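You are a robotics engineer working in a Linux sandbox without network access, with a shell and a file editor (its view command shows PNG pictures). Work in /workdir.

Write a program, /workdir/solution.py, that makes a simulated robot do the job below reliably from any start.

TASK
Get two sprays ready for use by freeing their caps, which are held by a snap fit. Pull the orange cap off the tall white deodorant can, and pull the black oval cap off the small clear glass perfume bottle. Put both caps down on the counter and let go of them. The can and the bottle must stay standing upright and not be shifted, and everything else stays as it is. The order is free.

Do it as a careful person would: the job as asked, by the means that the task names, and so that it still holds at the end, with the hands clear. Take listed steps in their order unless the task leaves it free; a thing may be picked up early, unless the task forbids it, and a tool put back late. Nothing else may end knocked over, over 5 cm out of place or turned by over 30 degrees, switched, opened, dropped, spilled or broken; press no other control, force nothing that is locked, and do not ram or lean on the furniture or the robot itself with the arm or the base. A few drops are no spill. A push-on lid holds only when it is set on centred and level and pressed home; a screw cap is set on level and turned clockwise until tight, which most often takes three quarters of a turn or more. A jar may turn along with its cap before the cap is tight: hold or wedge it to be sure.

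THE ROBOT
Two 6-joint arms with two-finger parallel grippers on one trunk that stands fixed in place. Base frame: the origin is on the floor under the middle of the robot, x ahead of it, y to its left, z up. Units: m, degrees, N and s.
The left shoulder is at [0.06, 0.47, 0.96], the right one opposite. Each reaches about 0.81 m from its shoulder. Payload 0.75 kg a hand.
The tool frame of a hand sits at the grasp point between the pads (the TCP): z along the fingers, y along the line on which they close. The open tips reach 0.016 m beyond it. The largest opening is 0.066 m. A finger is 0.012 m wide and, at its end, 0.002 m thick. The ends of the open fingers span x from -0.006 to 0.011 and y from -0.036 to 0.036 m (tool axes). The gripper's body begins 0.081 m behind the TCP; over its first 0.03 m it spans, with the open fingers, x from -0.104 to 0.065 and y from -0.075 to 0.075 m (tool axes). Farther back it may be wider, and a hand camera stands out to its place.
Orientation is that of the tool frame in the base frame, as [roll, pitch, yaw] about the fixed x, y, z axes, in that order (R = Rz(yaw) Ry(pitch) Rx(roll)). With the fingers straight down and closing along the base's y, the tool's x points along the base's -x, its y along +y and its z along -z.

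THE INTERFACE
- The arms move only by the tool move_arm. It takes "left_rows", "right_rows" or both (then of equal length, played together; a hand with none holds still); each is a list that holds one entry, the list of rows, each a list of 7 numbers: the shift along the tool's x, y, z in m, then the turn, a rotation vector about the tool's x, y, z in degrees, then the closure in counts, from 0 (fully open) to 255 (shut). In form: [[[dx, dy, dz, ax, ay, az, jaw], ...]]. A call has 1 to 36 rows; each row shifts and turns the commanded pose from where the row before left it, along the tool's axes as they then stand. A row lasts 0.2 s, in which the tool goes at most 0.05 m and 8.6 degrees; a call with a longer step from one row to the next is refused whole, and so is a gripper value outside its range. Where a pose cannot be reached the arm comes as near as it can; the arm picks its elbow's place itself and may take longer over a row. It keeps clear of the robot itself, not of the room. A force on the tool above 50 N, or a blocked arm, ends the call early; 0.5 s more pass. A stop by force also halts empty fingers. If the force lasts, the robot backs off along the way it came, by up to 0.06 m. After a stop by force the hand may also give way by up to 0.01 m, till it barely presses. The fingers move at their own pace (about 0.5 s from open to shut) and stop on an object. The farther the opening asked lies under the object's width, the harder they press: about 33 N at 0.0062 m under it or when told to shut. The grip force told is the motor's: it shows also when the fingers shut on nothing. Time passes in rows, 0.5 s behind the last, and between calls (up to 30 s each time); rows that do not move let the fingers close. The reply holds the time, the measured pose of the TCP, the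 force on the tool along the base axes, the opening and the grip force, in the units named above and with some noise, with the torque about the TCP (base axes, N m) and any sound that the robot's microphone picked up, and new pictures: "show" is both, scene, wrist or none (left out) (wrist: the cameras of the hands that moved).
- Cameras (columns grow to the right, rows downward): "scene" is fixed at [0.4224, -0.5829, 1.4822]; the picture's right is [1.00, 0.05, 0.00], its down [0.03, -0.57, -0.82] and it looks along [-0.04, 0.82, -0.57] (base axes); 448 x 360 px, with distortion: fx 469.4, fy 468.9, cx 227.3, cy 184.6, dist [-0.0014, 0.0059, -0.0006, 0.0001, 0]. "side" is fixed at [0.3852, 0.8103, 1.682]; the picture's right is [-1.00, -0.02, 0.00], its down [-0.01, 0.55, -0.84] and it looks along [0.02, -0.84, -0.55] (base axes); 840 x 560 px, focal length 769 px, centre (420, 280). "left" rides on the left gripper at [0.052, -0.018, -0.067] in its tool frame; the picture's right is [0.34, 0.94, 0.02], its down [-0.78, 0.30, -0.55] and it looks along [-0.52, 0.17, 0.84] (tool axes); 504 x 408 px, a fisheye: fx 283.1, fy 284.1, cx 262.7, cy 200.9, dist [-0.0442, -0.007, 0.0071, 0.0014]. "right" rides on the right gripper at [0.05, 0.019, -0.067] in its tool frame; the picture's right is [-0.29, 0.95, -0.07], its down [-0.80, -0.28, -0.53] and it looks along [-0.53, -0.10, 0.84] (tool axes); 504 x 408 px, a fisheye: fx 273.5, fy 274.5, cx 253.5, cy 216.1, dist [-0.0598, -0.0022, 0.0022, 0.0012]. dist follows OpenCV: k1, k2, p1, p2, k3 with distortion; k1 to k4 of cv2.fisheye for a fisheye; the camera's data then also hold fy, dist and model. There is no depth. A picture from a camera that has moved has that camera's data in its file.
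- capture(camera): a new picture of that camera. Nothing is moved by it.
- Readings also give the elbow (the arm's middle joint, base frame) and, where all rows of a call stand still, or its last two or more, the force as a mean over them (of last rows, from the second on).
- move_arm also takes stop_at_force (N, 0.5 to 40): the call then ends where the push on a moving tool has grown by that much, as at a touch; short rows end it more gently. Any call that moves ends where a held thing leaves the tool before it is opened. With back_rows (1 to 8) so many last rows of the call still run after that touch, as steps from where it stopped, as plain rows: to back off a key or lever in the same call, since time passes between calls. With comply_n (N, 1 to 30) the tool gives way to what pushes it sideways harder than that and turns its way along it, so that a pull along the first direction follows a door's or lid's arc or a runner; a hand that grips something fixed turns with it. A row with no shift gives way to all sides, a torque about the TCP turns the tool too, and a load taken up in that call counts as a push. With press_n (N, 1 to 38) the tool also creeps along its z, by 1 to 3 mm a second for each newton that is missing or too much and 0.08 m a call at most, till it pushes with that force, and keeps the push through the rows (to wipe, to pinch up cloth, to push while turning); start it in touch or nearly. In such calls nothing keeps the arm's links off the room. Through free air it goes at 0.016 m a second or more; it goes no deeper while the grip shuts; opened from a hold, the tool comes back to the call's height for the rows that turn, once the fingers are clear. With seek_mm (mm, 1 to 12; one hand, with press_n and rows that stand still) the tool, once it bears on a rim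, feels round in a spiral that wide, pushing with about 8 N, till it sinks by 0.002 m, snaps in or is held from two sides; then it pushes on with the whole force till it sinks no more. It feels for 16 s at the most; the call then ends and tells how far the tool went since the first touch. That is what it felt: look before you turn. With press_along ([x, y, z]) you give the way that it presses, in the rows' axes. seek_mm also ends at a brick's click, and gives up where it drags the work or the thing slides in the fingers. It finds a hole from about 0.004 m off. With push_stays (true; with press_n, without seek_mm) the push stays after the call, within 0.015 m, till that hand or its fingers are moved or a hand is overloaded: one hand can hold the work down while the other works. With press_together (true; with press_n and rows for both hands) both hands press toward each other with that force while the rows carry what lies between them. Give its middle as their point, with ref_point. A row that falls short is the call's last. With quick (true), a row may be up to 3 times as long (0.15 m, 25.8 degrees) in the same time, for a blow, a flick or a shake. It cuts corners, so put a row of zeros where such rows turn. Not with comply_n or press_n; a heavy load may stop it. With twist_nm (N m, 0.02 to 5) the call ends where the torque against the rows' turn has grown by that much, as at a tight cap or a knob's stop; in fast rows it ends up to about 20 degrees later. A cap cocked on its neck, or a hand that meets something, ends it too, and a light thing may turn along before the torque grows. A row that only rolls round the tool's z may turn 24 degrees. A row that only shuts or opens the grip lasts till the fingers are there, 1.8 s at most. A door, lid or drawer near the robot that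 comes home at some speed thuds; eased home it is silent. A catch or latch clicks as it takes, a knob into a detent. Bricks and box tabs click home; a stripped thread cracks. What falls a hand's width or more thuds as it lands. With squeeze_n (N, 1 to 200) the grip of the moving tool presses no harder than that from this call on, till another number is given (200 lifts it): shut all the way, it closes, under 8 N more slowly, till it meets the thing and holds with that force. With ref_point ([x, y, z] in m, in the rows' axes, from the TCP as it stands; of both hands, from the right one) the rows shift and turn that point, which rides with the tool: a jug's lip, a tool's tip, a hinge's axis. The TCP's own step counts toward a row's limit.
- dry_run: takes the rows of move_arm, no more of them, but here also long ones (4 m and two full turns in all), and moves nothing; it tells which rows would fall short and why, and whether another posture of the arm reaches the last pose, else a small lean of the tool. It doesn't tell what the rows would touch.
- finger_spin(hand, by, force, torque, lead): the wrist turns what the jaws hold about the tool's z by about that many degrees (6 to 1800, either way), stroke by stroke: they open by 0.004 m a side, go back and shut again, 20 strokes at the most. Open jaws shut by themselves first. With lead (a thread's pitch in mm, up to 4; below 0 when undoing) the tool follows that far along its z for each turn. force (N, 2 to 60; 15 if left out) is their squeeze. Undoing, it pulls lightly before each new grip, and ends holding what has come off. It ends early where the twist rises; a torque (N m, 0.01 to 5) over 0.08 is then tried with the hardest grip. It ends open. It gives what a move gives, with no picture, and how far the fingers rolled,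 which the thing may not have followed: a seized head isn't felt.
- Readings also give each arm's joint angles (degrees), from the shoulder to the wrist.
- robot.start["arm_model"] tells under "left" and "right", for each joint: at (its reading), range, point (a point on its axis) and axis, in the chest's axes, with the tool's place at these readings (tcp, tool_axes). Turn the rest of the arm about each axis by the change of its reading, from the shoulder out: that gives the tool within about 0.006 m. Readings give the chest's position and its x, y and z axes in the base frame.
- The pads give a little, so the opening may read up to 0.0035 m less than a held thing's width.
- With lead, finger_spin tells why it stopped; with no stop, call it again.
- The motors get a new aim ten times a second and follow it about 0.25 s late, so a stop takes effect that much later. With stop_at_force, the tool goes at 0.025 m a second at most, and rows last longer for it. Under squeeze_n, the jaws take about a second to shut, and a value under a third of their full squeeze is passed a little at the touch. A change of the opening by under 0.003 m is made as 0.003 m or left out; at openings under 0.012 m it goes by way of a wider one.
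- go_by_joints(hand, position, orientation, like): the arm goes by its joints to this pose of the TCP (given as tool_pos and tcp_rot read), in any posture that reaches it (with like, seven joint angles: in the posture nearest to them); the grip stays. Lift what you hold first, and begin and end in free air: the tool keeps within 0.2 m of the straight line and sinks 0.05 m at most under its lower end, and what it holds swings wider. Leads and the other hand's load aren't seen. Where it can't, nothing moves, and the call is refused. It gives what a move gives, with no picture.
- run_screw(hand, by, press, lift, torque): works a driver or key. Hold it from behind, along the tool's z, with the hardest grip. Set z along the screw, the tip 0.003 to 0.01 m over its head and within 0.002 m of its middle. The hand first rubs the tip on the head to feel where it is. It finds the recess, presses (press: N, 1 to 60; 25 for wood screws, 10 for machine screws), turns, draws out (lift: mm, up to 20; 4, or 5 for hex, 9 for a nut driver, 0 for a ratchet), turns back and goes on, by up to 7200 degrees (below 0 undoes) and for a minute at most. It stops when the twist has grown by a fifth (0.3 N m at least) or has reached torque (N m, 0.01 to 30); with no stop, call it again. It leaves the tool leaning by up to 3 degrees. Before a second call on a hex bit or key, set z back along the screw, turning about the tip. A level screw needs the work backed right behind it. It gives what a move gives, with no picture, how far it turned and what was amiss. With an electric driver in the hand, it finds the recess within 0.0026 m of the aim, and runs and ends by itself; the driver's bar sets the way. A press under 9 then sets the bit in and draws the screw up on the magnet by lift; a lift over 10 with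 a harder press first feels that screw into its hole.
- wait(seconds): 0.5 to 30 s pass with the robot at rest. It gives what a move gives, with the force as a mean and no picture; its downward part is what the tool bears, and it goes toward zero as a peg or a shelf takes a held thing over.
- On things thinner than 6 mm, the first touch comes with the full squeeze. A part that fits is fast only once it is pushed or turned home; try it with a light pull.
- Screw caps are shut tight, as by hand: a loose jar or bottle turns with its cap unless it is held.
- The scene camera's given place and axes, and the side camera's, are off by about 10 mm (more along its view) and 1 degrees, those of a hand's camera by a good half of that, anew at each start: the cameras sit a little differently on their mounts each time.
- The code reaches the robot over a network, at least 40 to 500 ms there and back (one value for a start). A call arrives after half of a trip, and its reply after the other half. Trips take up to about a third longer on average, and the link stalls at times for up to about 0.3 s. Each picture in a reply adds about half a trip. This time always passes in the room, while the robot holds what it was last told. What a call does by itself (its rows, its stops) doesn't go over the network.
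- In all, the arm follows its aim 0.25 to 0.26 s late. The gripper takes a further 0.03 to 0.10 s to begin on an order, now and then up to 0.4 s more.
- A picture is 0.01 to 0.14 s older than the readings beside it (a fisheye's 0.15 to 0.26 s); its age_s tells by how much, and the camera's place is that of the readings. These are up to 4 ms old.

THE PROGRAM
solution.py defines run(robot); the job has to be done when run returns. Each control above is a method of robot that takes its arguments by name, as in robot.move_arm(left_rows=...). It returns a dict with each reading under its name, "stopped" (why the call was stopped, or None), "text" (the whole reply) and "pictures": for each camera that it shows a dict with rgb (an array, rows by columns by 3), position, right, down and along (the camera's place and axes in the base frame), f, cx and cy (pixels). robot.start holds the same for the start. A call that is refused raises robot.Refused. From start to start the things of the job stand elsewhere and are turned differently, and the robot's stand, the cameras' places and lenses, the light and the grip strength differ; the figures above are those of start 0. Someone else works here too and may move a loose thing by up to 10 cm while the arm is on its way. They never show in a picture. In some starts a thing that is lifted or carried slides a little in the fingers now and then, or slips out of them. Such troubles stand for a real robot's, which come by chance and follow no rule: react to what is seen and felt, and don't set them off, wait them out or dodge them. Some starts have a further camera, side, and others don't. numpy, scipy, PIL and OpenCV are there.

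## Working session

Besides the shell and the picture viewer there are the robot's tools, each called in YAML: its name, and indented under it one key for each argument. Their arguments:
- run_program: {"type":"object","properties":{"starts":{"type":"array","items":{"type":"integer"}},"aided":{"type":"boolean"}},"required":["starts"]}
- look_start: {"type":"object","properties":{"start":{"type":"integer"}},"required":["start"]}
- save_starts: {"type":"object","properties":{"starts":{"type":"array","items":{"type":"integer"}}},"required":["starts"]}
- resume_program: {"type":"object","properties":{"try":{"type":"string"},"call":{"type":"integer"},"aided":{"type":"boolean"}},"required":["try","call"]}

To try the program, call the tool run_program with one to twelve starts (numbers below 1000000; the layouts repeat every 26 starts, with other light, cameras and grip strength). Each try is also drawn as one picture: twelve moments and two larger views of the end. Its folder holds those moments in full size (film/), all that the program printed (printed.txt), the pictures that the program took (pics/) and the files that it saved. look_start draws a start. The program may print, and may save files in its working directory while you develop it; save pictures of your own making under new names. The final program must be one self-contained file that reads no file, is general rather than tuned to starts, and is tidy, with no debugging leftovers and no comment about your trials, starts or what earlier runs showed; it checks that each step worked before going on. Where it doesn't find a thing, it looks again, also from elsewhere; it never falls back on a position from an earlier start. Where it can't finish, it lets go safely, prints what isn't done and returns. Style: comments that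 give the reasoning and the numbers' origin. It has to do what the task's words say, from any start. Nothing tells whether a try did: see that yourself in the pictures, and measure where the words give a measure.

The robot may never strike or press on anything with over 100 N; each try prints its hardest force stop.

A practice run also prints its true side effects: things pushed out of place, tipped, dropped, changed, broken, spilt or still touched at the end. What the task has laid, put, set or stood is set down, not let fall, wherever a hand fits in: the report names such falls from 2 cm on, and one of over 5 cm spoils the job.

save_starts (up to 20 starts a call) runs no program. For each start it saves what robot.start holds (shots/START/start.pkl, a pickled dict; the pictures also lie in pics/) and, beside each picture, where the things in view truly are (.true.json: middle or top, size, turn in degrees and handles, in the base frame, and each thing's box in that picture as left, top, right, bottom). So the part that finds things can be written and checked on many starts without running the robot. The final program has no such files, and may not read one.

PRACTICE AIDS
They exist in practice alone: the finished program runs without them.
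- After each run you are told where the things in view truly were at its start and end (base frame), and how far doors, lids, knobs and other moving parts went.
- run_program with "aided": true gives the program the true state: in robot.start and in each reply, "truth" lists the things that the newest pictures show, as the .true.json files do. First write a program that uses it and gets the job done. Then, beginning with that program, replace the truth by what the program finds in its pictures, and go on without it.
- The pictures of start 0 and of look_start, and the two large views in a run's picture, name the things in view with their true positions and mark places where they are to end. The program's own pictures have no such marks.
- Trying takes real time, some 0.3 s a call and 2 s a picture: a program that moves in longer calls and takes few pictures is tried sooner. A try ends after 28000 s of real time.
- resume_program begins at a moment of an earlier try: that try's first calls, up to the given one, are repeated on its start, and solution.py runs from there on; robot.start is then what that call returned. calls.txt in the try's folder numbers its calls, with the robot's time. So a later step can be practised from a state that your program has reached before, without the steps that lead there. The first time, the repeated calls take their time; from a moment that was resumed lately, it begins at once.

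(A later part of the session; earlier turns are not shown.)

```bash
cd /workdir; sed -n 1,520p dev/main.py
```

```text
"""Pull the snap caps off a deodorant can and a perfume bottle and put them on the counter.

One hand holds the spray where it stands while the other pulls its cap straight up.
The joint readings are off by degrees, which would push a spray over, so every hand
picture also calibrates its arm: the fingers show where the camera sits, the room's
edges show its tilt, and a cap of known size shows its distance.

Lengths are in m and angles in radians, unless a name or a comment says otherwise.
"""
import itertools
from dataclasses import dataclass, replace
from typing import NamedTuple

import cv2
import numpy as np
from scipy.optimize import least_squares
from scipy.spatial.transform import Rotation

DEG = np.pi / 180
UP = np.array([0.0, 0.0, 1.0])
SIDE = {"left": 1, "right": -1}  # sign of y on that arm's side
OTHER = {"left": "right", "right": "left"}


class Setback(Exception):
    """A step did not work; the text says what was seen or felt."""


# ---------------------------------------------------------------- geometry

def turn(axis, angle):
    """Rotation matrices about the x, y or z axis (0, 1, 2) for an array of angles."""
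    i, j = (axis + 1) % 3, (axis + 2) % 3
    m = np.zeros(np.shape(angle) + (3, 3))
    m[..., axis, axis] = 1
    m[..., i, i] = m[..., j, j] = np.cos(angle)
    m[..., j, i] = np.sin(angle)
    m[..., i, j] = -m[..., j, i]
    return m


def rotvec(matrix):
    return Rotation.from_matrix(matrix).as_rotvec()


def rotmat(vector):
    return Rotation.from_rotvec(vector).as_matrix()


def norm(v):
    return np.linalg.norm(v, axis=-1)


def unit(v):
    return v / (norm(v)[..., None] + 1e-12)


def half_turn(angle):
    """The same angle within +-90 degrees, for things that look alike when turned half round."""
    return (angle + np.pi / 2) % np.pi - np.pi / 2


def grid(*axes):
    return np.stack(np.meshgrid(*axes, indexing="ij"), -1).reshape(-1, len(axes))


def pointing(heading, pitch):
    """Tool axes with the fingers `pitch` below level, closing level, the big housing on top."""
    return turn(2, heading) @ turn(1, pitch + 90 * DEG)


# ---------------------------------------------------------------- the arm

# Link lengths and the upper arm's built-in crook follow from robot.start["arm_model"].
UPPER_ARM, FOREARM, HAND = 0.30585, 0.300, 0.1997
CROOK = 11.23 * DEG
SHOULDER = {h: np.array([0.06, 0.47 * s, 0.96]) for h, s in SIDE.items()}
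# Joints: waist, shoulder, elbow, forearm roll, wrist bend, hand roll. Their ranges are cut
# so that elbow and wrist never straighten: there the robot could flip to another posture.
JOINT_MIN = np.array([-120, -60, 17, -160, 9, -160]) * DEG
JOINT_MAX = np.array([120, 69, 150, 160, 123, 160]) * DEG
# Servo stiffness in N m/rad, from the force read against the lag while pressing.
STIFFNESS = np.array([150, 240, 350, 55, 125, 30])
MOST_STRAIN = 4.8 * DEG  # with its sag, the shoulder would else count as blocked (7 degrees)
OPEN, SHUT, FULL_OPENING = 0, 255, 0.066


def links(q):
    """Elbow, wrist and TCP as seen from the shoulder, and the tool's axes."""
    waist = turn(2, q[..., 0])
    elbow = UPPER_ARM * (waist @ turn(1, q[..., 1] + CROOK - 90 * DEG))[..., 0]
    fore = waist @ turn(1, q[..., 1] + q[..., 2] - 90 * DEG)
    wrist = elbow + FOREARM * fore[..., 0]
    axes = fore @ turn(0, q[..., 3]) @ turn(1, q[..., 4]) @ turn(0, q[..., 5]) @ turn(1, 90 * DEG)
    return elbow, wrist, wrist + HAND * axes[..., 2], axes


def solve_joints(tcp, axes):
    """Joints (elbow up, wrist bend positive) for a TCP seen from the shoulder; NaN if none."""
    wrist = tcp - HAND * axes[..., 2]
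    d = norm(wrist)
    with np.errstate(invalid="ignore"):
        rise = np.arccos((UPPER_ARM**2 + d**2 - FOREARM**2) / (2 * UPPER_ARM * d))
        bend = np.arccos((d**2 - UPPER_ARM**2 - FOREARM**2) / (2 * UPPER_ARM * FOREARM))
    waist = np.arctan2(wrist[..., 1], wrist[..., 0])
    shoulder = 90 * DEG - CROOK - rise - np.arcsin(wrist[..., 2] / d)
    elbow = bend + CROOK
    m = turn(1, 90 * DEG - shoulder - elbow) @ turn(2, -waist) @ axes @ turn(1, -90 * DEG)
    return np.stack([waist, shoulder, elbow, np.arctan2(m[..., 1, 0], -m[..., 2, 0]),
                     np.arccos(m[..., 0, 0].clip(-1, 1)),
                     np.arctan2(m[..., 0, 1], m[..., 0, 2])], -1)


def distance(a, b):
    """How far two postures are apart: by the TCP, or by a joint at 0.25 m a radian."""
    return max(norm(links(a)[2] - links(b)[2]), 0.25 * abs(a - b).max())


def subdivide(waypoints, step):
    """Joint waypoints with so many more between them that none are over `step` apart."""
    return np.vstack([waypoints[0]] + [np.linspace(a, b, int(distance(a, b) / step) + 2)[1:]
                                       for a, b in zip(waypoints, waypoints[1:])])


def in_range(q, slack=0.0):
    return ((q >= JOINT_MIN - slack) & (q <= JOINT_MAX + slack)).all(-1)


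def link_rates(q):
    """How elbow, wrist, TCP and tool axes move per radian of each joint (6 x 3 each)."""
    step = 1e-5
    now, then = links(q), links(q + step * np.eye(6))
    shifts = [(b - a) / step for a, b in zip(now[:3], then[:3])]
    return *shifts, rotvec(then[3] @ now[3].T) / step


def lag(q, direction):
    """How far the joints rest from their command after moving in `direction` (-1, 0, 1 each).

    Sag and friction both grow with the weight on a joint. The figures (degrees, and degrees
    per N m of the arm's lumped masses in kg) were fitted to the readings of free moves.
    """
    elbow, wrist, tcp, _ = link_rates(q)
    weight = -9.81 * (1.1 * elbow + 1.19 * wrist + 0.49 * tcp)[:, 2]
    sag = [0, 0.26, 0, 0, 0, 0] + weight * [0, 0.109, 0.093, 0.56, 0.19, 0]
    friction = [0.16, 0.38, 0, 0.18, 0.11, 0.23] + abs(weight) * [0, 0.077, 0.087, 0, 0.24, 0]
    return (sag - direction * friction) * DEG


# Balls (x, y, z, radius in mm, tool frame) that cover the hand, from the stated spans and
# its outline in the pictures. A finger's y counts from its pad.
FINGER_BALLS = np.array([[3, 1, 11, 6], [-2, 4, -1, 6], [9, 4, -1, 6], [-5, 7, -15, 9],
                         [11, 7, -15, 9], [-8, 11, -33, 13], [14, 11, -33, 13],
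                         [-15, 11, -55, 15], [20, 11, -55, 15]]) / 1000
BODY_BALLS = np.array([[x, y, -94, 19] for x in (-8, 10) for y in (-61, -30, 30, 61)]
                      + [[0, 0, -125, 34], [-10, 0, -168, 34], [-78, 0, -122, 30],
                         [-45, 0, -125, 18]]) / 1000
FINGER_COUNT = 2 * len(FINGER_BALLS)
# Straight edges of an open finger's outline as its own camera sees them (ends in mm, tool
# frame), triangulated from both hands' pictures and scaled to the stated opening.
FINGER_EDGES = np.array([[[-24.3, 39.2, -47.1], [-1.4, 33, 16]], [[-1.4, 33, 16], [8.1, 33, 16]],
                         [[8.1, 35, 16], [15.6, 51.1, -21.2]]]) / 1000
PAD_X = 0.002  # a pad's middle lies this far along the tool's x


# ---------------------------------------------------------------- the sprays

def oval_solid(heights, half_widths, half_depths):
    """Surface points of a stack of ellipses given in mm."""
    a = np.linspace(0, 2 * np.pi, 40, endpoint=False)
    return np.concatenate([np.c_[w * np.cos(a), d * np.sin(a), np.full(len(a), z)]
                           for z, w, d in zip(heights, half_widths, half_depths)]) / 1000


@dataclass(frozen=True, eq=False)
class Spray:
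    """A spray's measures. Heights count from the counter; cap outlines are traced from pictures."""
    name: str
    oval: bool  # flat with a black cap, as against round with an orange one
    cap_shape: np.ndarray  # about the cap's middle
    cap_middle: float
    cap_half_height: float
    radius: float
    bare_top: float  # of the spray button under the cap
    hold_heights: tuple
    pull_heights: tuple
    body_widths: tuple  # across the narrow and the wide way
    cap_widths: tuple


ORANGE_RADII = (18.94, 18.88, 18.0, 16.91, 16.05, 14.73, 12.2, 4.43)
# The orange cap tapers upward, so it is taken as low as keeps the fingertips off the can's rim.
CAN = Spray("deodorant can", False,
            oval_solid((-17.5, -8, 2, 8, 12, 14.5, 16.3, 17.5), ORANGE_RADII, ORANGE_RADII),
            cap_middle=0.1965, cap_half_height=0.0175, radius=0.023, bare_top=0.207,
            hold_heights=(0.07, 0.085, 0.10, 0.12, 0.14), pull_heights=(0.192,),
            body_widths=(0.046, 0.046), cap_widths=(0.037, 0.037))
# The bottle is held just under its shoulders, which keeps the hand's camera off the counter.
BOTTLE = Spray("perfume bottle", True,
               oval_solid((-22.5, -20, -16, -10, -3, 4, 10, 15, 19, 21.5, 22.5),
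                          (7.6, 9.44, 12.05, 14.31, 15.35, 15.03, 13.63, 11.28, 8.23, 4.15, 1),
                          (7.7, 8.59, 8.72, 8.77, 8.75, 8.75, 8.78, 8.8, 8.13, 4.52, 0.8)),
               cap_middle=0.078, cap_half_height=0.0225, radius=0.02, bare_top=0.075,
               hold_heights=(0.027, 0.033, 0.039), pull_heights=(0.079, 0.085),
               body_widths=(0.023, 0.037), cap_widths=(0.0175, 0.030))
SPRAYS = (BOTTLE, CAN)


# ---------------------------------------------------------------- pictures

def sample(image, uv):
    """Bilinear values of a float image at an array of pixel positions."""
    flat = np.asarray(uv, np.float32).reshape(-1, 1, 2)
    most = 32000  # cv2.remap takes no longer maps
    parts = [cv2.remap(image, flat[i:i + most], None, cv2.INTER_LINEAR,
                       borderMode=cv2.BORDER_REPLICATE) for i in range(0, len(flat), most)]
    return np.concatenate(parts).reshape(np.shape(uv)[:-1] + image.shape[2:])


def blur(image, sigma):
    return cv2.GaussianBlur(image.astype(np.float32), (0, 0), sigma)


def find_edges(field, uv, outward, reach):
    """Offset (px) along each normal at which `field` falls most, and that fall over 2 px."""
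    t = np.arange(-reach - 1, reach + 1.01, 0.5)
    profile = sample(field, uv[:, None] + t[:, None] * outward[:, None])
    fall, t = profile[:, :-4] - profile[:, 4:], t[2:-2]
    k = (fall * np.exp(-0.5 * (t / reach) ** 2))[:, 1:-1].argmax(1) + 1
    before, peak, after = (fall[np.arange(len(k)), k + i] for i in (-1, 0, 1))
    between = 0.25 * (after - before) / np.maximum(2 * peak - before - after, 1e-6)
    return t[k] + between.clip(-0.5, 0.5), peak


class View:
    """A picture, its camera, and how much each pixel looks like either cap."""

    def __init__(self, picture):
        self.position = np.array(picture["position"], float)
        axes = np.array([picture[k] for k in ("right", "down", "along")], float).T
        self.axes = rotmat(rotvec(axes))
        self.focal = np.array([picture["f"], picture.get("fy", picture["f"])])
        self.centre = np.array([picture["cx"], picture["cy"]])
        self.fisheye = picture.get("model") == "fisheye"
        self.dist = list(picture.get("dist", []))[:4 if self.fisheye else 2]
        self.hand = self.joints = None
        rgb = np.asarray(picture["rgb"], np.float32)
        self.gray = rgb @ np.float32([0.299, 0.587, 0.114])
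        # Counter and tiles are the bright part of any picture, so they serve as white.
        white = np.percentile(self.gray, 85)
        bright = self.gray > 0.7 * white
        self.light = self.gray / white
        self.colour = blur(rgb, 0.7) / np.median(rgb[bright] / self.light[bright, None], 0)
        # The orange cap is 0.3 to 0.4 redder than green (log ratio; the 0.12 calms dark
        # pixels). The black cap has a quarter of white's brightness.
        redness = np.log((self.colour[..., 0] + 0.12) / (self.colour[..., 1] + 0.12))
        self.likeness = {CAN: (redness / 0.3).clip(0, 1.2),
                         BOTTLE: ((0.8 - self.light) / 0.55).clip(0, 1.1)}
        self.hidden = np.pad(np.zeros_like(self.gray)[3:-3, 3:-3], 3, constant_values=1)

    def distort(self, t):
        return t * (1 + sum(k * t ** (2 * i + 2) for i, k in enumerate(self.dist)))

    def pixels(self, local):
        """Pixels of points given in the camera's own axes."""
        r, z = norm(local[..., :2]), local[..., 2]
        t = np.arctan2(r, z) if self.fisheye else (r / np.maximum(z, 1e-6)).clip(0, 1.5)
        return unit(local[..., :2]) * self.distort(t)[..., None] * self.focal + self.centre

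    def project(self, points):
        return self.pixels((points - self.position) @ self.axes)

    def rays(self, uv):
        """Unit directions in the base frame through these pixels."""
        xy = (uv - self.centre) / self.focal
        t = r = norm(xy)[..., None] + 1e-9
        for _ in range(6):
            t = t * r / self.distort(t)
        angle = t if self.fisheye else np.arctan(t)
        return np.concatenate([unit(xy) * np.sin(angle), np.cos(angle)], -1) @ self.axes.T

    def hide(self, points):
        """Mark what lies behind the convex body with these corners as unseen."""
        hull = cv2.convexHull(self.project(points).round().astype(np.int32))
        cv2.fillConvexPoly(self.hidden, hull, 1)

    def hide_balls(self, middles, radii):
        a = np.linspace(0, 2 * np.pi, 12, endpoint=False)[:, None]
        for middle, radius in zip(middles, radii):
            ray = unit(middle - self.position)
            if ray @ self.axes[:, 2] > 0.2:  # no camera sees farther to the side
                level, upward = across(ray)
                self.hide(middle + radius * (level * np.cos(a) + upward * np.sin(a)))

    def shows(self, points):
        return sample(self.hidden, self.project(points)) < 0.5


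def fit_mount(view, tcp, axes):
    """Place and axes of a hand's camera in the tool frame, from the open fingers' outline.

    Also gives the share of that outline that was met.
    """
    place, facing = axes.T @ (view.position - tcp), axes.T @ view.axes
    points, along = np.array([(a + t * (b - a), side * 0.01 * (b - a)) for side in (1, -1)
                              for (a, b), n in zip(FINGER_EDGES * [1, side, 1], (14, 5, 12))
                              for t in np.linspace(0, 1, n + 2)[1:-1]]).transpose(1, 0, 2)

    def pixels(x, p=points):
        return view.pixels((p - place - x[:3]) @ facing @ rotmat(x[3:]))

    def misses(x, edge, weight):
        return np.r_[((pixels(x) - edge) * outward).sum(1) * weight / 0.3, x / spread]

    spread = np.repeat([0.005, 0.5 * DEG], 3)  # the stated error of the camera's data
    x = np.zeros(6)
    outward = unit(pixels(x, points + along) - pixels(x))[:, ::-1] * [1, -1]
    dark = -np.minimum(view.light, 0.6)
    shifts = grid(*[np.linspace(-0.015, 0.015, 16)] * 3)
    uv, soft = pixels(x, points - shifts[:, None]), blur(dark, 3)
    contrast = sample(soft, uv - 4 * outward) - sample(soft, uv + 4 * outward)
    x[:3] = shifts[contrast.mean(1).argmax()]
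    for reach in (10, 5, 3, 3):
        offset, fall = find_edges(dark, pixels(x), outward, reach)
        edge, weight = pixels(x) + offset[:, None] * outward, (fall / 0.1).clip(0, 1)
        x = least_squares(misses, x, x_scale=spread, loss="soft_l1", f_scale=2,
                          args=(edge, weight)).x
    return place + x[:3], facing @ rotmat(x[3:]), (weight * (abs(offset) < 0.7)).mean()


def fit_room(view):
    """The turn that lines a view up with the room's tiles and edges, and its covariance."""
    log = np.log(view.gray + 10)
    crisp = np.uint8((128 + 400 * (log - blur(log, 4))).clip(0, 255))  # tile joints are faint
    ends = cv2.createLineSegmentDetector().detect(crisp)[0].reshape(-1, 2, 2)
    near_robot = cv2.dilate(np.float32(blur(view.light, 2) < 0.43), np.ones((21, 21)))
    ends = ends[(norm(ends[:, 0] - ends[:, 1]) > 12) & (sample(near_robot, ends.mean(1)) < 0.5)]
    # A line along a room axis spans, with the camera, a plane that contains that axis.
    rays = view.rays(ends)
    planes = np.cross(rays[:, 0], rays[:, 1])
    length, planes = norm(planes), unit(planes)
    lever = np.sqrt(1 - unit(rays.sum(1)) ** 2).clip(0.25)
    noise = np.hypot(0.4 / (length * view.focal[0]), 0.006)
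    tilts = np.arange(-9, 9.1, 1.5) * DEG
    turns = rotmat(grid(tilts, tilts, np.arange(-15, 15.1, 1.5) * DEG))
    miss = (abs(planes @ turns.transpose(0, 2, 1)) / lever).min(-1) / np.hypot(noise, 0.015)
    best = turns[(np.exp(-miss**2 / 2) @ length).argmax()]
    for _ in range(15):
        turned = planes @ best.T
        axis = np.eye(3)[(abs(turned) / lever).argmin(1)]
        scale = (lever * axis).sum(1) * noise
        miss, rate = (turned * axis).sum(1) / scale, np.cross(turned, axis) / scale[:, None]
        weight = 1 / (1 + (miss / 2) ** 2) ** 2
        information = rate.T @ (weight[:, None] * rate) + 100 * np.eye(3)
        best = rotmat(-np.linalg.solve(information, rate.T @ (weight * miss))) @ best
    return best, np.linalg.inv(information)


@dataclass
class Sighting:
    view: View
    middle: np.ndarray
    yaw: float
    covariance: np.ndarray  # of x, y, z and yaw
    match: float  # share of the outline met: 0.8 to 1 for a cap in clear view


def across(ray):
    """Level and upward directions at right angles to a line of sight."""
    level = unit(np.cross(ray, UP))
    return level, np.cross(level, ray)


def cap_guesses(view, spray, low, high, count):
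    """Places in the box low..high where a blob of the cap's colour, size and outline shows."""
    field = blur(view.likeness[spray], 0.8)
    nearest = max(0.06, norm(view.position - view.position.clip(low, high)))
    farthest = norm(np.maximum(abs(view.position - low), abs(view.position - high)))
    places = [np.empty((0, 3))]
    for depth in np.exp(np.arange(np.log(nearest), np.log(farthest) + 0.08, 0.08)):
        step = max(1, 0.003 * view.focal[0] / depth)
        uv = grid(*[np.arange(0, n, step) for n in field.shape[::-1]]).astype(int)
        rays = view.rays(uv[(field * (1 - view.hidden))[uv[:, 1], uv[:, 0]] > 0.55])
        to_height = ((low[2] + high[2]) / 2 - view.position[2]) / rays[:, 2:]
        points = view.position + rays * to_height.clip(depth / 1.04, depth * 1.04)
        places.append(points[((points > low) & (points < high)).all(1)])
    places = np.concatenate(places)
    if not len(places):
        return []
    level, upward = across(unit(places - view.position)[:, None])
    a = np.linspace(0, 2 * np.pi, 16, endpoint=False)[:, None]
    spokes = unit(level * np.cos(a) + 0.6 * upward * np.sin(a))
    # Neither cap reaches 29 mm from its middle, which rules out the inside of bigger things.
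    apart = (sample(field, view.project(places[:, None] + 0.029 * spokes)) < 0.5).mean(1) > 0.35
    if not apart.any():
        return []
    places, spokes = places[apart], spokes[apart].astype(np.float32)
    pixel = norm(places - view.position) / view.focal[0]
    gap = np.maximum(0.0028, 1.3 * pixel)[:, None, None] * spokes
    score = np.zeros(len(places))
    for yaw in np.arange(4 if spray.oval else 1) * 45 * DEG:
        shape = np.float32(spray.cap_shape[::3] @ turn(2, yaw).T)
        rim = places[:, None] + shape[(spokes @ shape.T).argmax(-1)]
        contrast = sample(field, view.project(rim - gap)) - sample(field, view.project(rim + gap))
        score = np.maximum(score, contrast.clip(-0.1, 0.7).mean(1))
    guesses, uv = [], view.project(places)
    while len(guesses) < count and score.max() > 0.2:
        k = score.argmax()
        guesses.append(places[k])
        score[norm(uv - uv[k]) * pixel[k] < 0.015] = 0
    return guesses


def cap_outline(view, shape, middle):
    """48 points of `shape` evenly along its outline, their pixels and outward normals."""
    ray, points = unit(middle - view.position), shape + middle - view.position
    flat = points @ np.array(across(ray)).T / (points @ ray)[:, None]
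    hull = cv2.convexHull(np.float32(1000 * flat), returnPoints=False)[:, 0]
    hull = np.r_[hull, hull[0]]
    way = np.r_[0, np.cumsum(norm(np.diff(flat[hull], axis=0)))]
    even = np.linspace(0, way[-1], 48, endpoint=False)
    rim = np.stack([np.interp(even, way, column) for column in shape[hull].T], 1)
    uv = view.project(rim + middle)
    normal = unit(np.roll(uv, -1, 0) - np.roll(uv, 1, 0))[:, ::-1] * [1, -1]
    return rim, uv, normal * np.sign(((uv - uv.mean(0)) * normal).sum())


def fit_cap(view, spray, middle, yaw, height):
    """Move the upright cap's outline onto the edges in the picture."""
    x, expected = np.r_[middle, yaw], np.r_[middle[:2], height, yaw]
    prior = 1 / np.array([0.1, 0.1, 0.015, 0.7]) ** 2
    scale = view.focal[0] / norm(middle - view.position)  # px per m
    for reach in np.maximum(2, scale * np.array([5, 4, 3, 2, 2, 1.5, 1.5, 1.5]) / 1000):
        rim, uv, outward = cap_outline(view, spray.cap_shape @ turn(2, x[3]).T, x[:3])
        seen = view.shows(1.1 * rim + x[:3])
        if not spray.oval:
            # From below, the can's rim hides the cap's foot: it juts out by up to 13 mm.
            ray = x[:3] - spray.cap_half_height * UP - view.position
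            seen &= rim[:, 2] + spray.cap_half_height >= 0.013 * ray[2] / norm(ray[:2])
        offset, fall = find_edges(view.likeness[spray], uv, outward, reach)
        sharp = (fall / 0.25).clip(0, 1) * seen
        moves = [*np.eye(3), np.cross(UP, rim) * spray.oval]
        rate = np.stack([((view.project(rim + x[:3] + 1e-4 * m) - uv) * outward).sum(1) / 1e-4
                         for m in moves], 1)
        weight = (sharp / 0.7 / (1 + (offset / (0.3 * reach)) ** 2)) ** 2
        information = rate.T @ (weight[:, None] * rate) + np.diag(prior)
        step = np.linalg.solve(information, rate.T @ (weight * offset) + prior * (expected - x))
        x += step / max(1, norm(step[:3]) / 0.015, abs(step[3]) / 0.3)
    met = sharp * np.exp(-0.5 * (offset / max(0.5, 0.0005 * scale)) ** 2)
    return Sighting(view, x[:3], x[3], np.linalg.inv(information),
                    met.sum() / max(seen.sum(), 0.6 * len(seen)))


def find_caps(view, spray, middle, span, count):
    """Sightings of the cap within `span` of `middle`, the best first."""
    found = []
    for guess in cap_guesses(view, spray, middle - span, middle + span, count):
        fits = [fit_cap(view, spray, guess, yaw, middle[2])
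                for yaw in np.arange(6 if spray.oval else 1) * 30 * DEG]
        found.append(max(fits, key=lambda s: s.match))
    found = [s for s in found if (abs(s.middle - middle) < span).all()]
    return sorted(found, key=lambda s: -s.match)


# ---------------------------------------------------------------- what is known

class World:
    """A Kalman filter over the arms' errors and the sprays' places, and the room they leave."""

    OFFSETS = {"left": slice(0, 6), "right": slice(6, 12)}  # true less read joint angles
    BASE = {"left": slice(12, 15), "right": slice(15, 18)}  # true less stated shoulder
    PLACE = {CAN: slice(18, 21), BOTTLE: slice(21, 24)}  # x, y, yaw of the wide way
    COUNTER, ROOM_YAW = 24, 25
    CELL = 0.005
    MAP_X, MAP_Y = np.arange(0.2, 0.85, CELL), np.arange(-0.6, 0.6, CELL)

    def __init__(self):
        self.x = np.zeros(26)
        spread = np.zeros(26)
        for hand in SIDE:
            # Of the stated 2 to 6 degrees, most lies in the two roll joints.
            spread[self.OFFSETS[hand]] = np.array([1.1, 0.5, 0.6, 4, 1.2, 2.5]) * DEG
            spread[self.BASE[hand]] = 0.004
        # The usual height of a vanity top, as a wide first guess for the search.
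        self.x[self.COUNTER], spread[self.COUNTER] = 0.86, 0.03
        spread[self.ROOM_YAW] = 10 * DEG
        self.covariance = np.diag(spread**2)
        self.mount = {}  # hand: camera's place and axes in the tool frame, and their quality
        self.located = set()
        self.bare = set()  # sprays whose cap is off
        self.laid = {}  # spray: where its cap lies
        self.free = self.to_clutter = None  # distance maps of the counter

    @property
    def counter(self):
        return self.x[self.COUNTER]

    def foot(self, spray):
        return np.r_[self.x[self.PLACE[spray]][:2], self.counter]

    def yaw(self, spray):
        return self.x[self.PLACE[spray]][2]

    def shoulder(self, hand):
        return SHOULDER[hand] + self.x[self.BASE[hand]]

    def heading(self, hand, point):
        """Direction from an arm's shoulder to a point, seen from above."""
        d = point - self.shoulder(hand)
        return np.arctan2(d[..., 1], d[..., 0])

    def tool(self, hand, q, x=None):
        """True TCP and tool axes at the joint readings q."""
        x = self.x if x is None else x
        _, _, tcp, axes = links(q + x[self.OFFSETS[hand]])
        return tcp + SHOULDER[hand] + x[self.BASE[hand]], axes

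    def joints(self, hand, tcp, axes):
        """Joint readings that truly put the tool there."""
        return solve_joints(tcp - self.shoulder(hand), axes) - self.x[self.OFFSETS[hand]]
```

```bash
cd /workdir; sed -n 520,960p dev/main.py
```

```text
        return solve_joints(tcp - self.shoulder(hand), axes) - self.x[self.OFFSETS[hand]]

    def camera(self, view, x=None):
        tcp, axes = self.tool(view.hand, view.joints, x)
        place, facing, _ = self.mount[view.hand]
        return tcp + axes @ place, axes @ facing

    def update(self, miss, noise):
        """Take in that miss(x) is zero within `noise`, unless that is five sigmas off."""
        now = miss(self.x)
        rate = np.stack([(miss(self.x + 1e-6 * e) - now) / 1e-6 for e in np.eye(len(self.x))], 1)
        inverse = np.linalg.inv(rate @ self.covariance @ rate.T + noise)
        if now @ inverse @ now > 25:
            return False
        gain = self.covariance @ rate.T @ inverse
        self.x = self.x - gain @ now
        self.covariance = self.covariance - gain @ rate @ self.covariance
        self.covariance = (self.covariance + self.covariance.T) / 2
        return True

    def see_room(self, view):
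        """Correct the arm's errors by the room's edges in a hand picture."""
        # Play and flex add about 0.1 degrees and half a millimetre from pose to pose.
        for part, drift in ((self.OFFSETS[view.hand], 0.05 * DEG), (self.BASE[view.hand], 0.0005)):
            self.covariance[part, part] += np.eye(part.stop - part.start) * drift**2
        view.position, view.axes = self.camera(view)
        to_room, noise = fit_room(view)
        seen = to_room @ view.axes
        self.update(lambda x: rotvec(turn(2, x[self.ROOM_YAW]) @ self.camera(view, x)[1] @ seen.T),
                    4 * noise + np.diag(np.array([0.35, 0.35, 1]) * DEG) ** 2)
        view.position, view.axes = self.camera(view)

    def see_cap(self, spray, sighting):
        """Take in a hand camera's sighting; False if the spray cannot be where it was."""
        view = sighting.view
        line = sighting.middle - view.position

        def miss(x):
            position, axes = self.camera(view, x)
            change = axes @ view.axes.T
            *xy, yaw = x[self.PLACE[spray]]
            return np.r_[position + change @ line - [*xy, x[self.COUNTER] + spray.cap_middle],
                         half_turn(sighting.yaw + rotvec(change)[2] - yaw) * spray.oval]

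        # Beyond the fit's own scatter: 0.3 degrees in bearing, 2 degrees in yaw, and half a
        # pixel in size, which makes 9 % in range for each metre of it.
        # An oval's outline fits its mirror image too, so a yaw that is far off counts little.
        yaw_noise = np.hypot(2 * DEG, miss(self.x)[3])
        noise = sighting.covariance + np.diag([0.005 * norm(line)] * 3 + [yaw_noise]) ** 2
        noise[:3, :3] += (0.09 * norm(line)) ** 2 * np.outer(line, line)
        return self.update(miss, noise / min(1, sighting.match / 0.85) ** 6)

    def relocate(self, spray, sightings):
        """Forget where the spray was, and start anew from these sightings."""
        part, yaws = self.PLACE[spray], np.array([s.yaw for s in sightings])
        median_yaw = min(yaws, key=lambda y: abs(half_turn(yaws - y)).sum())
        self.x[part] = *sightings[0].middle[:2], median_yaw
        self.covariance[part, :] = self.covariance[:, part] = 0
        self.covariance[part, part] = np.diag([0.05, 0.05, 5 * DEG]) ** 2
        self.located.add(spray)
        for sighting in sightings:
            self.see_cap(spray, sighting)

    def map_counter(self, views):
        """Find the bare counter: what looks plain and pale from more than one side."""
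        cells = grid(self.MAP_X, self.MAP_Y, [self.counter]).reshape(len(self.MAP_X), -1, 3)
        to_spray = np.min([norm(cells - self.foot(s)) for s in self.located], 0)
        plain_votes, seen_votes = np.zeros((2,) + to_spray.shape)
        for view in views:
            seen = view.shows(cells)
            if (seen & (to_spray < 0.15)).sum() < 200:
                continue
            colour = np.log(sample(view.colour, view.project(cells)) + 0.05)
            colour -= np.percentile(colour[seen & (to_spray < 0.15)], 65, axis=0)
            light = colour.mean(-1)
            edge = cv2.morphologyEx(light, cv2.MORPH_GRADIENT, np.ones((3, 3)))
            plain_votes += seen & (np.ptp(colour, axis=-1) < 0.12) & (light > -0.3) & (edge < 0.2)
            seen_votes += seen
        plain = (plain_votes >= np.maximum(2, 0.3 * seen_votes)) | (to_spray < 0.035)
        # Things lie behind the sprays; what isn't counter in front of them is the floor.
        behind = cells[..., 0] > min(self.foot(s)[0] for s in self.located)
        self.free, self.to_clutter = (self.CELL * cv2.distanceTransform(np.uint8(m), cv2.DIST_L2, 5)
                                      for m in (plain, plain | ~behind))

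    def find_loose_cap(self, spray, views):
        """Look for the cap's colour, from two sides, on counter that was bare; True if it shows."""
        cells = grid(self.MAP_X, self.MAP_Y, [self.counter + 0.009])  # in a cap, however it lies
        # A cap that was set down may have toppled; one that slipped may have rolled.
        start, reach = (self.laid[spray], 0.07) if spray in self.laid else (self.foot(spray), 0.25)
        cells = cells[(self.free.ravel() > 0.01) & (norm(cells - start) < reach)
                      & np.all([norm(cells - self.foot(s)) > 0.035 for s in self.located], 0)]
        views = [view for view in views if view.hand]  # the fixed cameras are too far off
        if not len(cells):
            return False
        seen = np.array([view.shows(cells) for view in views])
        like = seen & [sample(view.likeness[spray], view.project(cells)) > 0.6 for view in views]
        cells = cells[like.sum(0) >= np.maximum(2, 0.7 * seen.sum(0))]
        together = norm(cells[:, None] - cells) < 0.02
        if not len(cells) or together.sum(1).max() < 5:  # half of the slim cap's foot
            return False
        self.laid[spray] = cells[together[together.sum(1).argmax()]].mean(0)
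        return True

    def on_map(self, values, points):
        cell = (points[..., [1, 0]] - [self.MAP_Y[0], self.MAP_X[0]]) / self.CELL
        return sample(values, cell)

    def balls(self, hand, q, opening=FULL_OPENING, carrying=False):
        """Middles and radii of balls that cover the arm, the fingers first."""
        place, facing, _ = self.mount[hand]
        camera = np.r_[place - 0.008 * facing[:, 2], 0.013]  # a 16 mm cube behind its lens
        local = np.vstack([FINGER_BALLS, FINGER_BALLS * [1, -1, 1, 1], BODY_BALLS, camera]
                          + [[0, 0, 0, 0.025]] * carrying)
        elbow, wrist, tcp, axes = links(q + self.x[self.OFFSETS[hand]])
        spread = np.asarray(opening)[..., None] / 2 * axes[..., 1]
        elbow, wrist, tcp, spread = (p[..., None, :] for p in (elbow, wrist, tcp, spread))
        forearm = wrist + np.linspace(0, 1, 11)[:, None] * (elbow - wrist)
        middles = np.concatenate([tcp + local[:, :3] @ axes.swapaxes(-1, -2), forearm], -2)
        middles[..., :FINGER_COUNT, :] += np.repeat([[1], [-1]], len(FINGER_BALLS), 0) * spread
        return middles + self.shoulder(hand), np.r_[local[:, 3], [0.03] * 9, 0.045, 0.05]

    def to_post(self, middles, radii, foot, radius, top):
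        """Distance from each ball to an upright cylinder on the counter."""
        aside = norm(middles[..., :2] - foot[:2]) - radius
        return np.hypot(aside.clip(0), (middles[..., 2] - self.counter - top).clip(0)) - radii

    def to_spray(self, middles, radii, spray, wider=0.0):
        top = spray.bare_top if spray in self.bare else spray.cap_middle + spray.cap_half_height
        return self.to_post(middles, radii, self.foot(spray), spray.radius + wider, top)

    def gap(self, middles, radii, target=None):
        """Least distance from the balls to any thing; the fingers may straddle `target`."""
        gaps = [np.ones(middles.shape[:-1])]
        for spray in self.located:
            gaps.append(self.to_spray(middles, radii, spray))
            if spray is target:
                gaps[-1][..., :FINGER_COUNT] = 1
        gaps += [self.to_post(middles, radii, spot, 0.03, 0.045) for spot in self.laid.values()]
        return np.min(gaps, 0).min(-1)

    def headroom(self, middles, radii):
        """Least height of the balls over the counter, and least distance to what lies on it."""
        height = middles[..., 2] - self.counter
        aside = 1.0 if self.to_clutter is None else self.on_map(self.to_clutter, middles)
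        over = np.maximum(height - 0.045, 0)  # the brushes and the sponge are lower than that
        return (height - radii).min(-1), (np.hypot(aside, over) - radii).min(-1)


def ball_gap(a, b):
    """Least distance between two sets of balls."""
    (p, p_radii), (q, q_radii) = a, b
    square = (p**2).sum(-1)[..., None] + (q**2).sum(-1)[..., None, :] - 2 * p @ q.swapaxes(-1, -2)
    return (np.sqrt(abs(square)) - p_radii[:, None] - q_radii).min((-1, -2))


def crowding(gap, ample, least):
    """A cost that is 0 for an ample gap, 1 at the least one, and endless below that."""
    return np.where(gap >= least, (np.maximum(ample - gap, 0) / (ample - least)) ** 2, np.inf)


# ---------------------------------------------------------------- planning

class Standoff(NamedTuple):
    """Where a hand waits, with the cap in view, before it goes in."""
    back: float
    rise: float
    dip: float  # how much steeper it points
    play: float = 0.007  # between each finger and the spray on the way in: thrice the aim's error
    wide_open: bool = True  # while it looks


# Steeper standoffs keep the wrist of a stretched arm bent. Those from above, and at last the
# narrow ones, serve where the other spray leaves no room behind or beside the hand.
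STANDOFFS = (Standoff(0.06, 0, 0), Standoff(0.06, 0, 12 * DEG), Standoff(0.06, 0, 24 * DEG),
             Standoff(0.03, 0.03, 0), Standoff(0.03, 0.03, 12 * DEG),
             Standoff(0.012, 0.04, 6 * DEG),
             Standoff(0.06, 0, 0, 0.003, False), Standoff(0.04, 0.02, 0, 0.003, False))
NEAR = 0.7  # share of the way out to the standoff at which the hand has its last look
LIFT = 0.04  # how far the pulling hand rises with the cap


@dataclass
class Grip:
    """How a hand takes a spray. The numbers may be arrays, to weigh many grips at once."""
    hand: str
    spray: Spray
    pulling: bool  # takes the cap, as against the body
    standoff: Standoff
    heading: float  # from the bottle's wide way; for the can, from the base's x
    pitch: float
    height: float
    short: float  # how far toward the fingertips the spray's axis lies

    @property
    def width(self):
        narrow, wide = self.spray.cap_widths if self.pulling else self.spray.body_widths
        return np.hypot(narrow * np.cos(self.heading), wide * np.sin(self.heading))

    @property
    def twist(self):
        """How far the holder's flat pads turn the bottle as they square it."""
        return half_turn(2 * self.heading) / 2 * (self.spray.oval and not self.pulling)

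    def opening(self, looking=False):
        narrow = self.width + abs(self.twist) * max(self.spray.body_widths) + 2 * self.standoff.play
        return np.maximum(narrow, FULL_OPENING * (looking & self.standoff.wide_open))

    def joints(self, world, out=0.0):
        """Joint readings at the grip, or a share `out` of the way to the standoff."""
        back, rise, dip = self.standoff[:3]
        if not self.spray.oval:
            # From lower down, the can's rim would hide the cap.
            rise = np.maximum(rise, self.spray.cap_middle - 0.0075 - self.height)
        heading = self.heading + world.yaw(self.spray) * self.spray.oval
        axes = pointing(heading, self.pitch + out * dip)
        aim = world.foot(self.spray) + np.multiply.outer(self.height + out * rise, UP)
        short = np.asarray(self.short + out * back)[..., None]
        return world.joints(self.hand, aim - PAD_X * axes[..., 0] - short * axes[..., 2], axes)

    def balls(self, world):
        return world.balls(self.hand, self.joints(world), self.width)


def raised(q, height):
    """The joints q with the shoulder alone turned so far that the TCP rises by `height`."""
    return q - np.multiply.outer(height / norm(links(q)[2][..., :2]), np.eye(6)[1])


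def grip_costs(world, grips):
    """What speaks against each grip and its way in: tight gaps, straight joints, a poor hold."""
    shares = np.array([1, NEAR, 0.5, 0.3, 0.15, 0])
    way = np.stack([grips.joints(world, out) for out in shares], 1)
    way = np.concatenate([way, raised(way[:, -1:], LIFT * grips.pulling)], 1)
    usable = in_range(way).all(1) & (abs(np.diff(way, axis=1)).max((1, 2)) < 35 * DEG)
    usable &= abs(grips.twist) < 11 * DEG
    cost = np.where(usable, 0.5 * abs(grips.twist) / DEG, np.inf)
    if not usable.any():
        return cost
    way = way[usable]
    opening = grips.opening(np.r_[shares, 0][:, None] >= NEAR).T[usable]
    middles, radii = world.balls(grips.hand, way, opening)
    over_counter, to_clutter = (g.min(1) for g in world.headroom(middles, radii))
    cost[usable] += (8 * crowding(world.gap(middles, radii, grips.spray).min(1), 0.035, 0)
                     + 3 * crowding(over_counter, 0.02, 0.006)
                     + 4 * crowding(to_clutter, 0.015, -0.03)
                     + crowding(way[..., 4].min(1), 25 * DEG, 0)
                     + crowding(way[..., 2].min(1), 35 * DEG, CROOK) + 0.1 * abs(way[:, -1, 3]))
    askew = grips.spray.oval * np.sin(grips.heading) ** 2  # flat things sit best by their faces
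    shallow = 3 * (grips.short / 0.01) ** 2
    if not grips.pulling:
        return cost + shallow + 0.5 * askew + 5 * grips.height
    # The straighter the elbow, the more force its friction feigns, and that may stop the pull.
    cost[usable] += 0.3 * crowding(way[:, -1, 2], 65 * DEG, CROOK)
    cost += crowding(grips.pitch, 44 * DEG, -10 * DEG)  # a steep hand can stand the cap up later
    # Taken by its rounded edges, the black cap slides out of a high or shallow grip.
    high = 60 * (grips.height - min(grips.spray.pull_heights))
    return cost + (1 + high + shallow) * (1 + 3 * askew)


def pair_cost(balls, other_balls):
    return 6 * crowding(ball_gap(balls, other_balls), 0.022, 0.003)


def shorts(spray, pulling):
    """Depths of grip to choose from; the pads reach from -4 to 16 mm."""
    if spray.oval:
        return [0, 0.004, 0.007, 0.01, 0.014]
    # Any deeper, the puller's tips would pinch the can, and it would roll off the holder's pads.
    return [0.009] if pulling else [0.006, 0.01, 0.014]


def good_grips(world, spray, hand, pulling, count=800):
    """The cheapest grips of one hand: their costs, the grips, and the arm's balls at each."""
    radial = world.heading(hand, world.foot(spray)) - world.yaw(spray) * spray.oval
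    if spray.oval and not pulling:
        headings = grid([0, 90, 180, 270], [0, -5, 5, -10, 10]).sum(1) * DEG  # square, or nearly
    else:
        headings = radial + np.sinh(np.linspace(-2, 2, 61)) * 22 * DEG  # finest straight ahead
    pitches = np.arange(-4, 73, 4) if pulling else np.arange(0, 45, 2 if spray.oval else 6)
    table = grid(headings, pitches * DEG, spray.pull_heights if pulling else spray.hold_heights,
                 shorts(spray, pulling))
    costs = np.array([grip_costs(world, Grip(hand, spray, pulling, standoff, *table.T)) + 0.2 * rank
                      for rank, standoff in enumerate(STANDOFFS)])
    best = [k for k in np.argsort(costs.min(0))[:count] if np.isfinite(costs[:, k].min())]
    return (costs.min(0)[best],
            [Grip(hand, spray, pulling, STANDOFFS[costs[:, k].argmin()], *table[k]) for k in best],
            Grip(hand, spray, pulling, STANDOFFS[0], *table[best].T).balls(world))


def plan_grips(world, spray):
    """The best pair of a holding and a pulling grip."""
    least, best = np.inf, None
    for hand in SIDE:
        hold_costs, holds, (middles, radii) = good_grips(world, spray, hand, False)
        if not holds:
            continue
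        pull_costs, pulls, pull_balls = good_grips(world, spray, OTHER[hand], True)
        for cost, hold, hold_middles in zip(hold_costs, holds, middles):
            if not pulls or cost + pull_costs[0] >= least:
                break
            total = cost + pull_costs + pair_cost(pull_balls, (hold_middles, radii))
            if total.min() < least:
                least, best = total.min(), (hold, pulls[total.argmin()])
    if best is None:
        raise Setback(f"the two hands cannot both get at the {spray.name} where it stands")
    return best


def refine(world, grip, partner):
    """The best grip in nearly the same posture, now that the spray's place is known better."""
    leeway = np.arange(-4, 5) * DEG
    headings, depths = grid(grip.heading + leeway, shorts(grip.spray, grip.pulling)).T
    grips = replace(grip, heading=headings, short=depths)
    cost = grip_costs(world, grips) + pair_cost(grips.balls(world), partner.balls(world))
    k = cost.argmin()
    return replace(grip, heading=headings[k], short=depths[k]) if cost[k] < np.inf else grip


def clearance(world, balls, other_arm):
    """Least distance from an arm's balls to anything, with a bonus where heights alone count."""
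    over_counter, to_clutter = world.headroom(*balls)
    to_wall = (0.70 - balls[0][..., 0] - balls[1]).min(-1)  # tall things stand along the wall
    return np.min([world.gap(*balls), ball_gap(balls, other_arm), over_counter + 0.01,
                   to_clutter + 0.02, to_wall], 0)


def plan_route(world, hand, start, goal, other_arm, opening):
    """Joint waypoints from start to goal that keep clear of the things and the other arm.

    Either end may first be raised, drawn in or swung aside; the cheapest such way wins.
    """
    def room(q):
        return clearance(world, world.balls(hand, q, opening), other_arm)

    def cost(a, b):
        near = crowding(room(subdivide([a, b], 0.01)), 0.06, least)
        return distance(a, b) * (1 + 20 * near.mean()) if np.isfinite(near).all() else np.inf

    detours = np.array([[swing, -rise - fold, 1.6 * fold, 0, 0, 0] for swing, rise, fold
                        in grid([0, -3, 3, -10, 10], [0, 6, 14, 28], [0, 10, 25])]) * DEG
    # A way may be a little tighter than its ends, as the balls stand proud of the arm.
    for give in (0.003, 0.005, 0.008):
        least = min(0.023, room(np.array([start, goal])).min()) - give
        firsts, lasts = ([(cost(end, end + d), end + d) for d in detours
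                          if not d.any() or in_range(end + d, 4 * DEG)] for end in (start, goal))
        pairs = sorted(((a + b, distance(p, q), p, q) for (a, p), (b, q)
                        in itertools.product(firsts, lasts)), key=lambda pair: pair[0] + pair[1])
        best, route = np.inf, None
        for ends, shortest, p, q in pairs:
            if ends + shortest >= best:
                break
            total = ends + cost(p, q)
            if total < best:
                best, route = total, [p, q, goal]
        if route:
            return route
    raise Setback(f"the {hand} arm has no clear way")


def landings(grip):
    """Ways to set a pulled cap down: the hand's pitch, the TCP's height at the touch, a cost."""
    spray = grip.spray
    cap = spray.cap_shape + (spray.cap_middle - grip.height) * UP
    cap = cap @ pointing(grip.heading, grip.pitch) + [PAD_X, 0, grip.short]
    # Under 38 degrees of pitch the hand's camera would meet the counter. The squat cap
    # rights itself from that lean. The slim one stands up to 10 degrees; beyond that it
    # ends on its side, and the more gently the flatter it is laid.
    leans = np.arange(0, 91, 15) * DEG * spray.oval
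    for pitch in np.unique(np.clip(grip.pitch + leans, 38 * DEG, 90 * DEG)):
        lean = pitch - grip.pitch
        yield (pitch, -(cap @ pointing(0, pitch)[2]).min(),
               (0.3 + 1.5 * np.cos(lean)) * (spray.oval and lean > 10.5 * DEG))


def plan_put_down(world, hand, start, other_arm, opening, ways):
    """TCP and tool axes at which to leave a cap, and the joints above that spot; None if none.

    The cap goes level to over the spot and then straight down: by a short way over the
    counter, so that it would not end on the floor if it slipped.
    """
    tcp, held = world.tool(hand, start)
    x, y, way, radial = grid(world.MAP_X[::3], world.MAP_Y[::3], range(len(ways)), [0, 0.5, 1]).T
    pitch, height, cost = np.array(ways)[way.astype(int)].T
    spots = np.c_[x, y, world.counter + height]
    heading = np.arctan2(-held[0, 1], held[1, 1])
    axes = pointing(heading + radial * (world.heading(hand, spots) - heading), pitch)
    low, high = (world.joints(hand, p, axes) for p in (spots, np.c_[x, y, np.full(len(x), tcp[2])]))
    cost += (10 * norm((spots - tcp)[:, :2]) + 0.3 * abs(high - start).max(1)
             + 9 * crowding(world.on_map(world.free, spots), 0.09, 0.02)
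             + crowding(low[:, 2], 50 * DEG, CROOK))
    for waiting in world.located - world.bare:
        cost += 2 * crowding(norm(spots - world.foot(waiting)), 0.2, 0)
    usable = np.flatnonzero(in_range(low) & in_range(high) & np.isfinite(cost))
    least, best = np.inf, None
    room_now = clearance(world, world.balls(hand, start, opening, carrying=True), other_arm)
    for k in sorted(usable, key=lambda k: cost[k]):
        if cost[k] >= least:
            break
        path = subdivide([start, high[k], low[k]], 0.015)
        balls = world.balls(hand, path, opening, carrying=True)
        room = np.minimum(world.gap(*balls), ball_gap(balls, other_arm))
        total = (cost[k] + 3 * crowding(room, 0.04, min(0.012, room_now - 0.002)).mean()
                 + 4 * crowding(room[-1], 0.06, 0.02))
        if total < least:
            least, best = total, (spots[k], axes[k], high[k])
    return best


# ---------------------------------------------------------------- moving

class Arms:
    """Drives the soft arms along joint waypoints, leading each joint by its expected lag."""

    def __init__(self, robot):
        self.robot = robot
        self.reply = robot.start
        self.heard = []  # the sounds of each call
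        self.jaw = dict.fromkeys(SIDE, OPEN)
        self.command = {h: self.pose(h) for h in SIDE}
        self.adrift = set(SIDE)  # arms whose commanded pose is known only roughly
        self.direction = {h: np.zeros(6, int) for h in SIDE}
        # What the lag model misses, learnt for each direction (0, 1, -1) and joint.
        self.trim = {h: np.zeros((3, 6)) for h in SIDE}

    def pose(self, hand):
        axes = Rotation.from_euler("xyz", self.reply[f"{hand}_tcp_rot"], degrees=True)
        return np.array(self.reply[f"{hand}_tool_pos"]), axes.as_matrix()

    def opening(self, hand):
        return self.reply[f"{hand}_opening"]

    def joints(self, hand):
        """Joint readings, mirrored to one convention and refined by the finer TCP reading."""
        q = np.delete(self.reply[f"{hand}_joint angles"], 2) * DEG
        q[[0, 3, 5]] *= -SIDE[hand]
        rate = link_rates(q)[2]
        miss = self.pose(hand)[0] - SHOULDER[hand] - links(q)[2]
        return q + rate @ np.linalg.solve(rate.T @ rate + 0.01 * np.eye(3), miss)

    def command_for(self, hand, q, push=0.0):
        """The pose to command so that the joints rest at q and push up with `push` newtons."""
```

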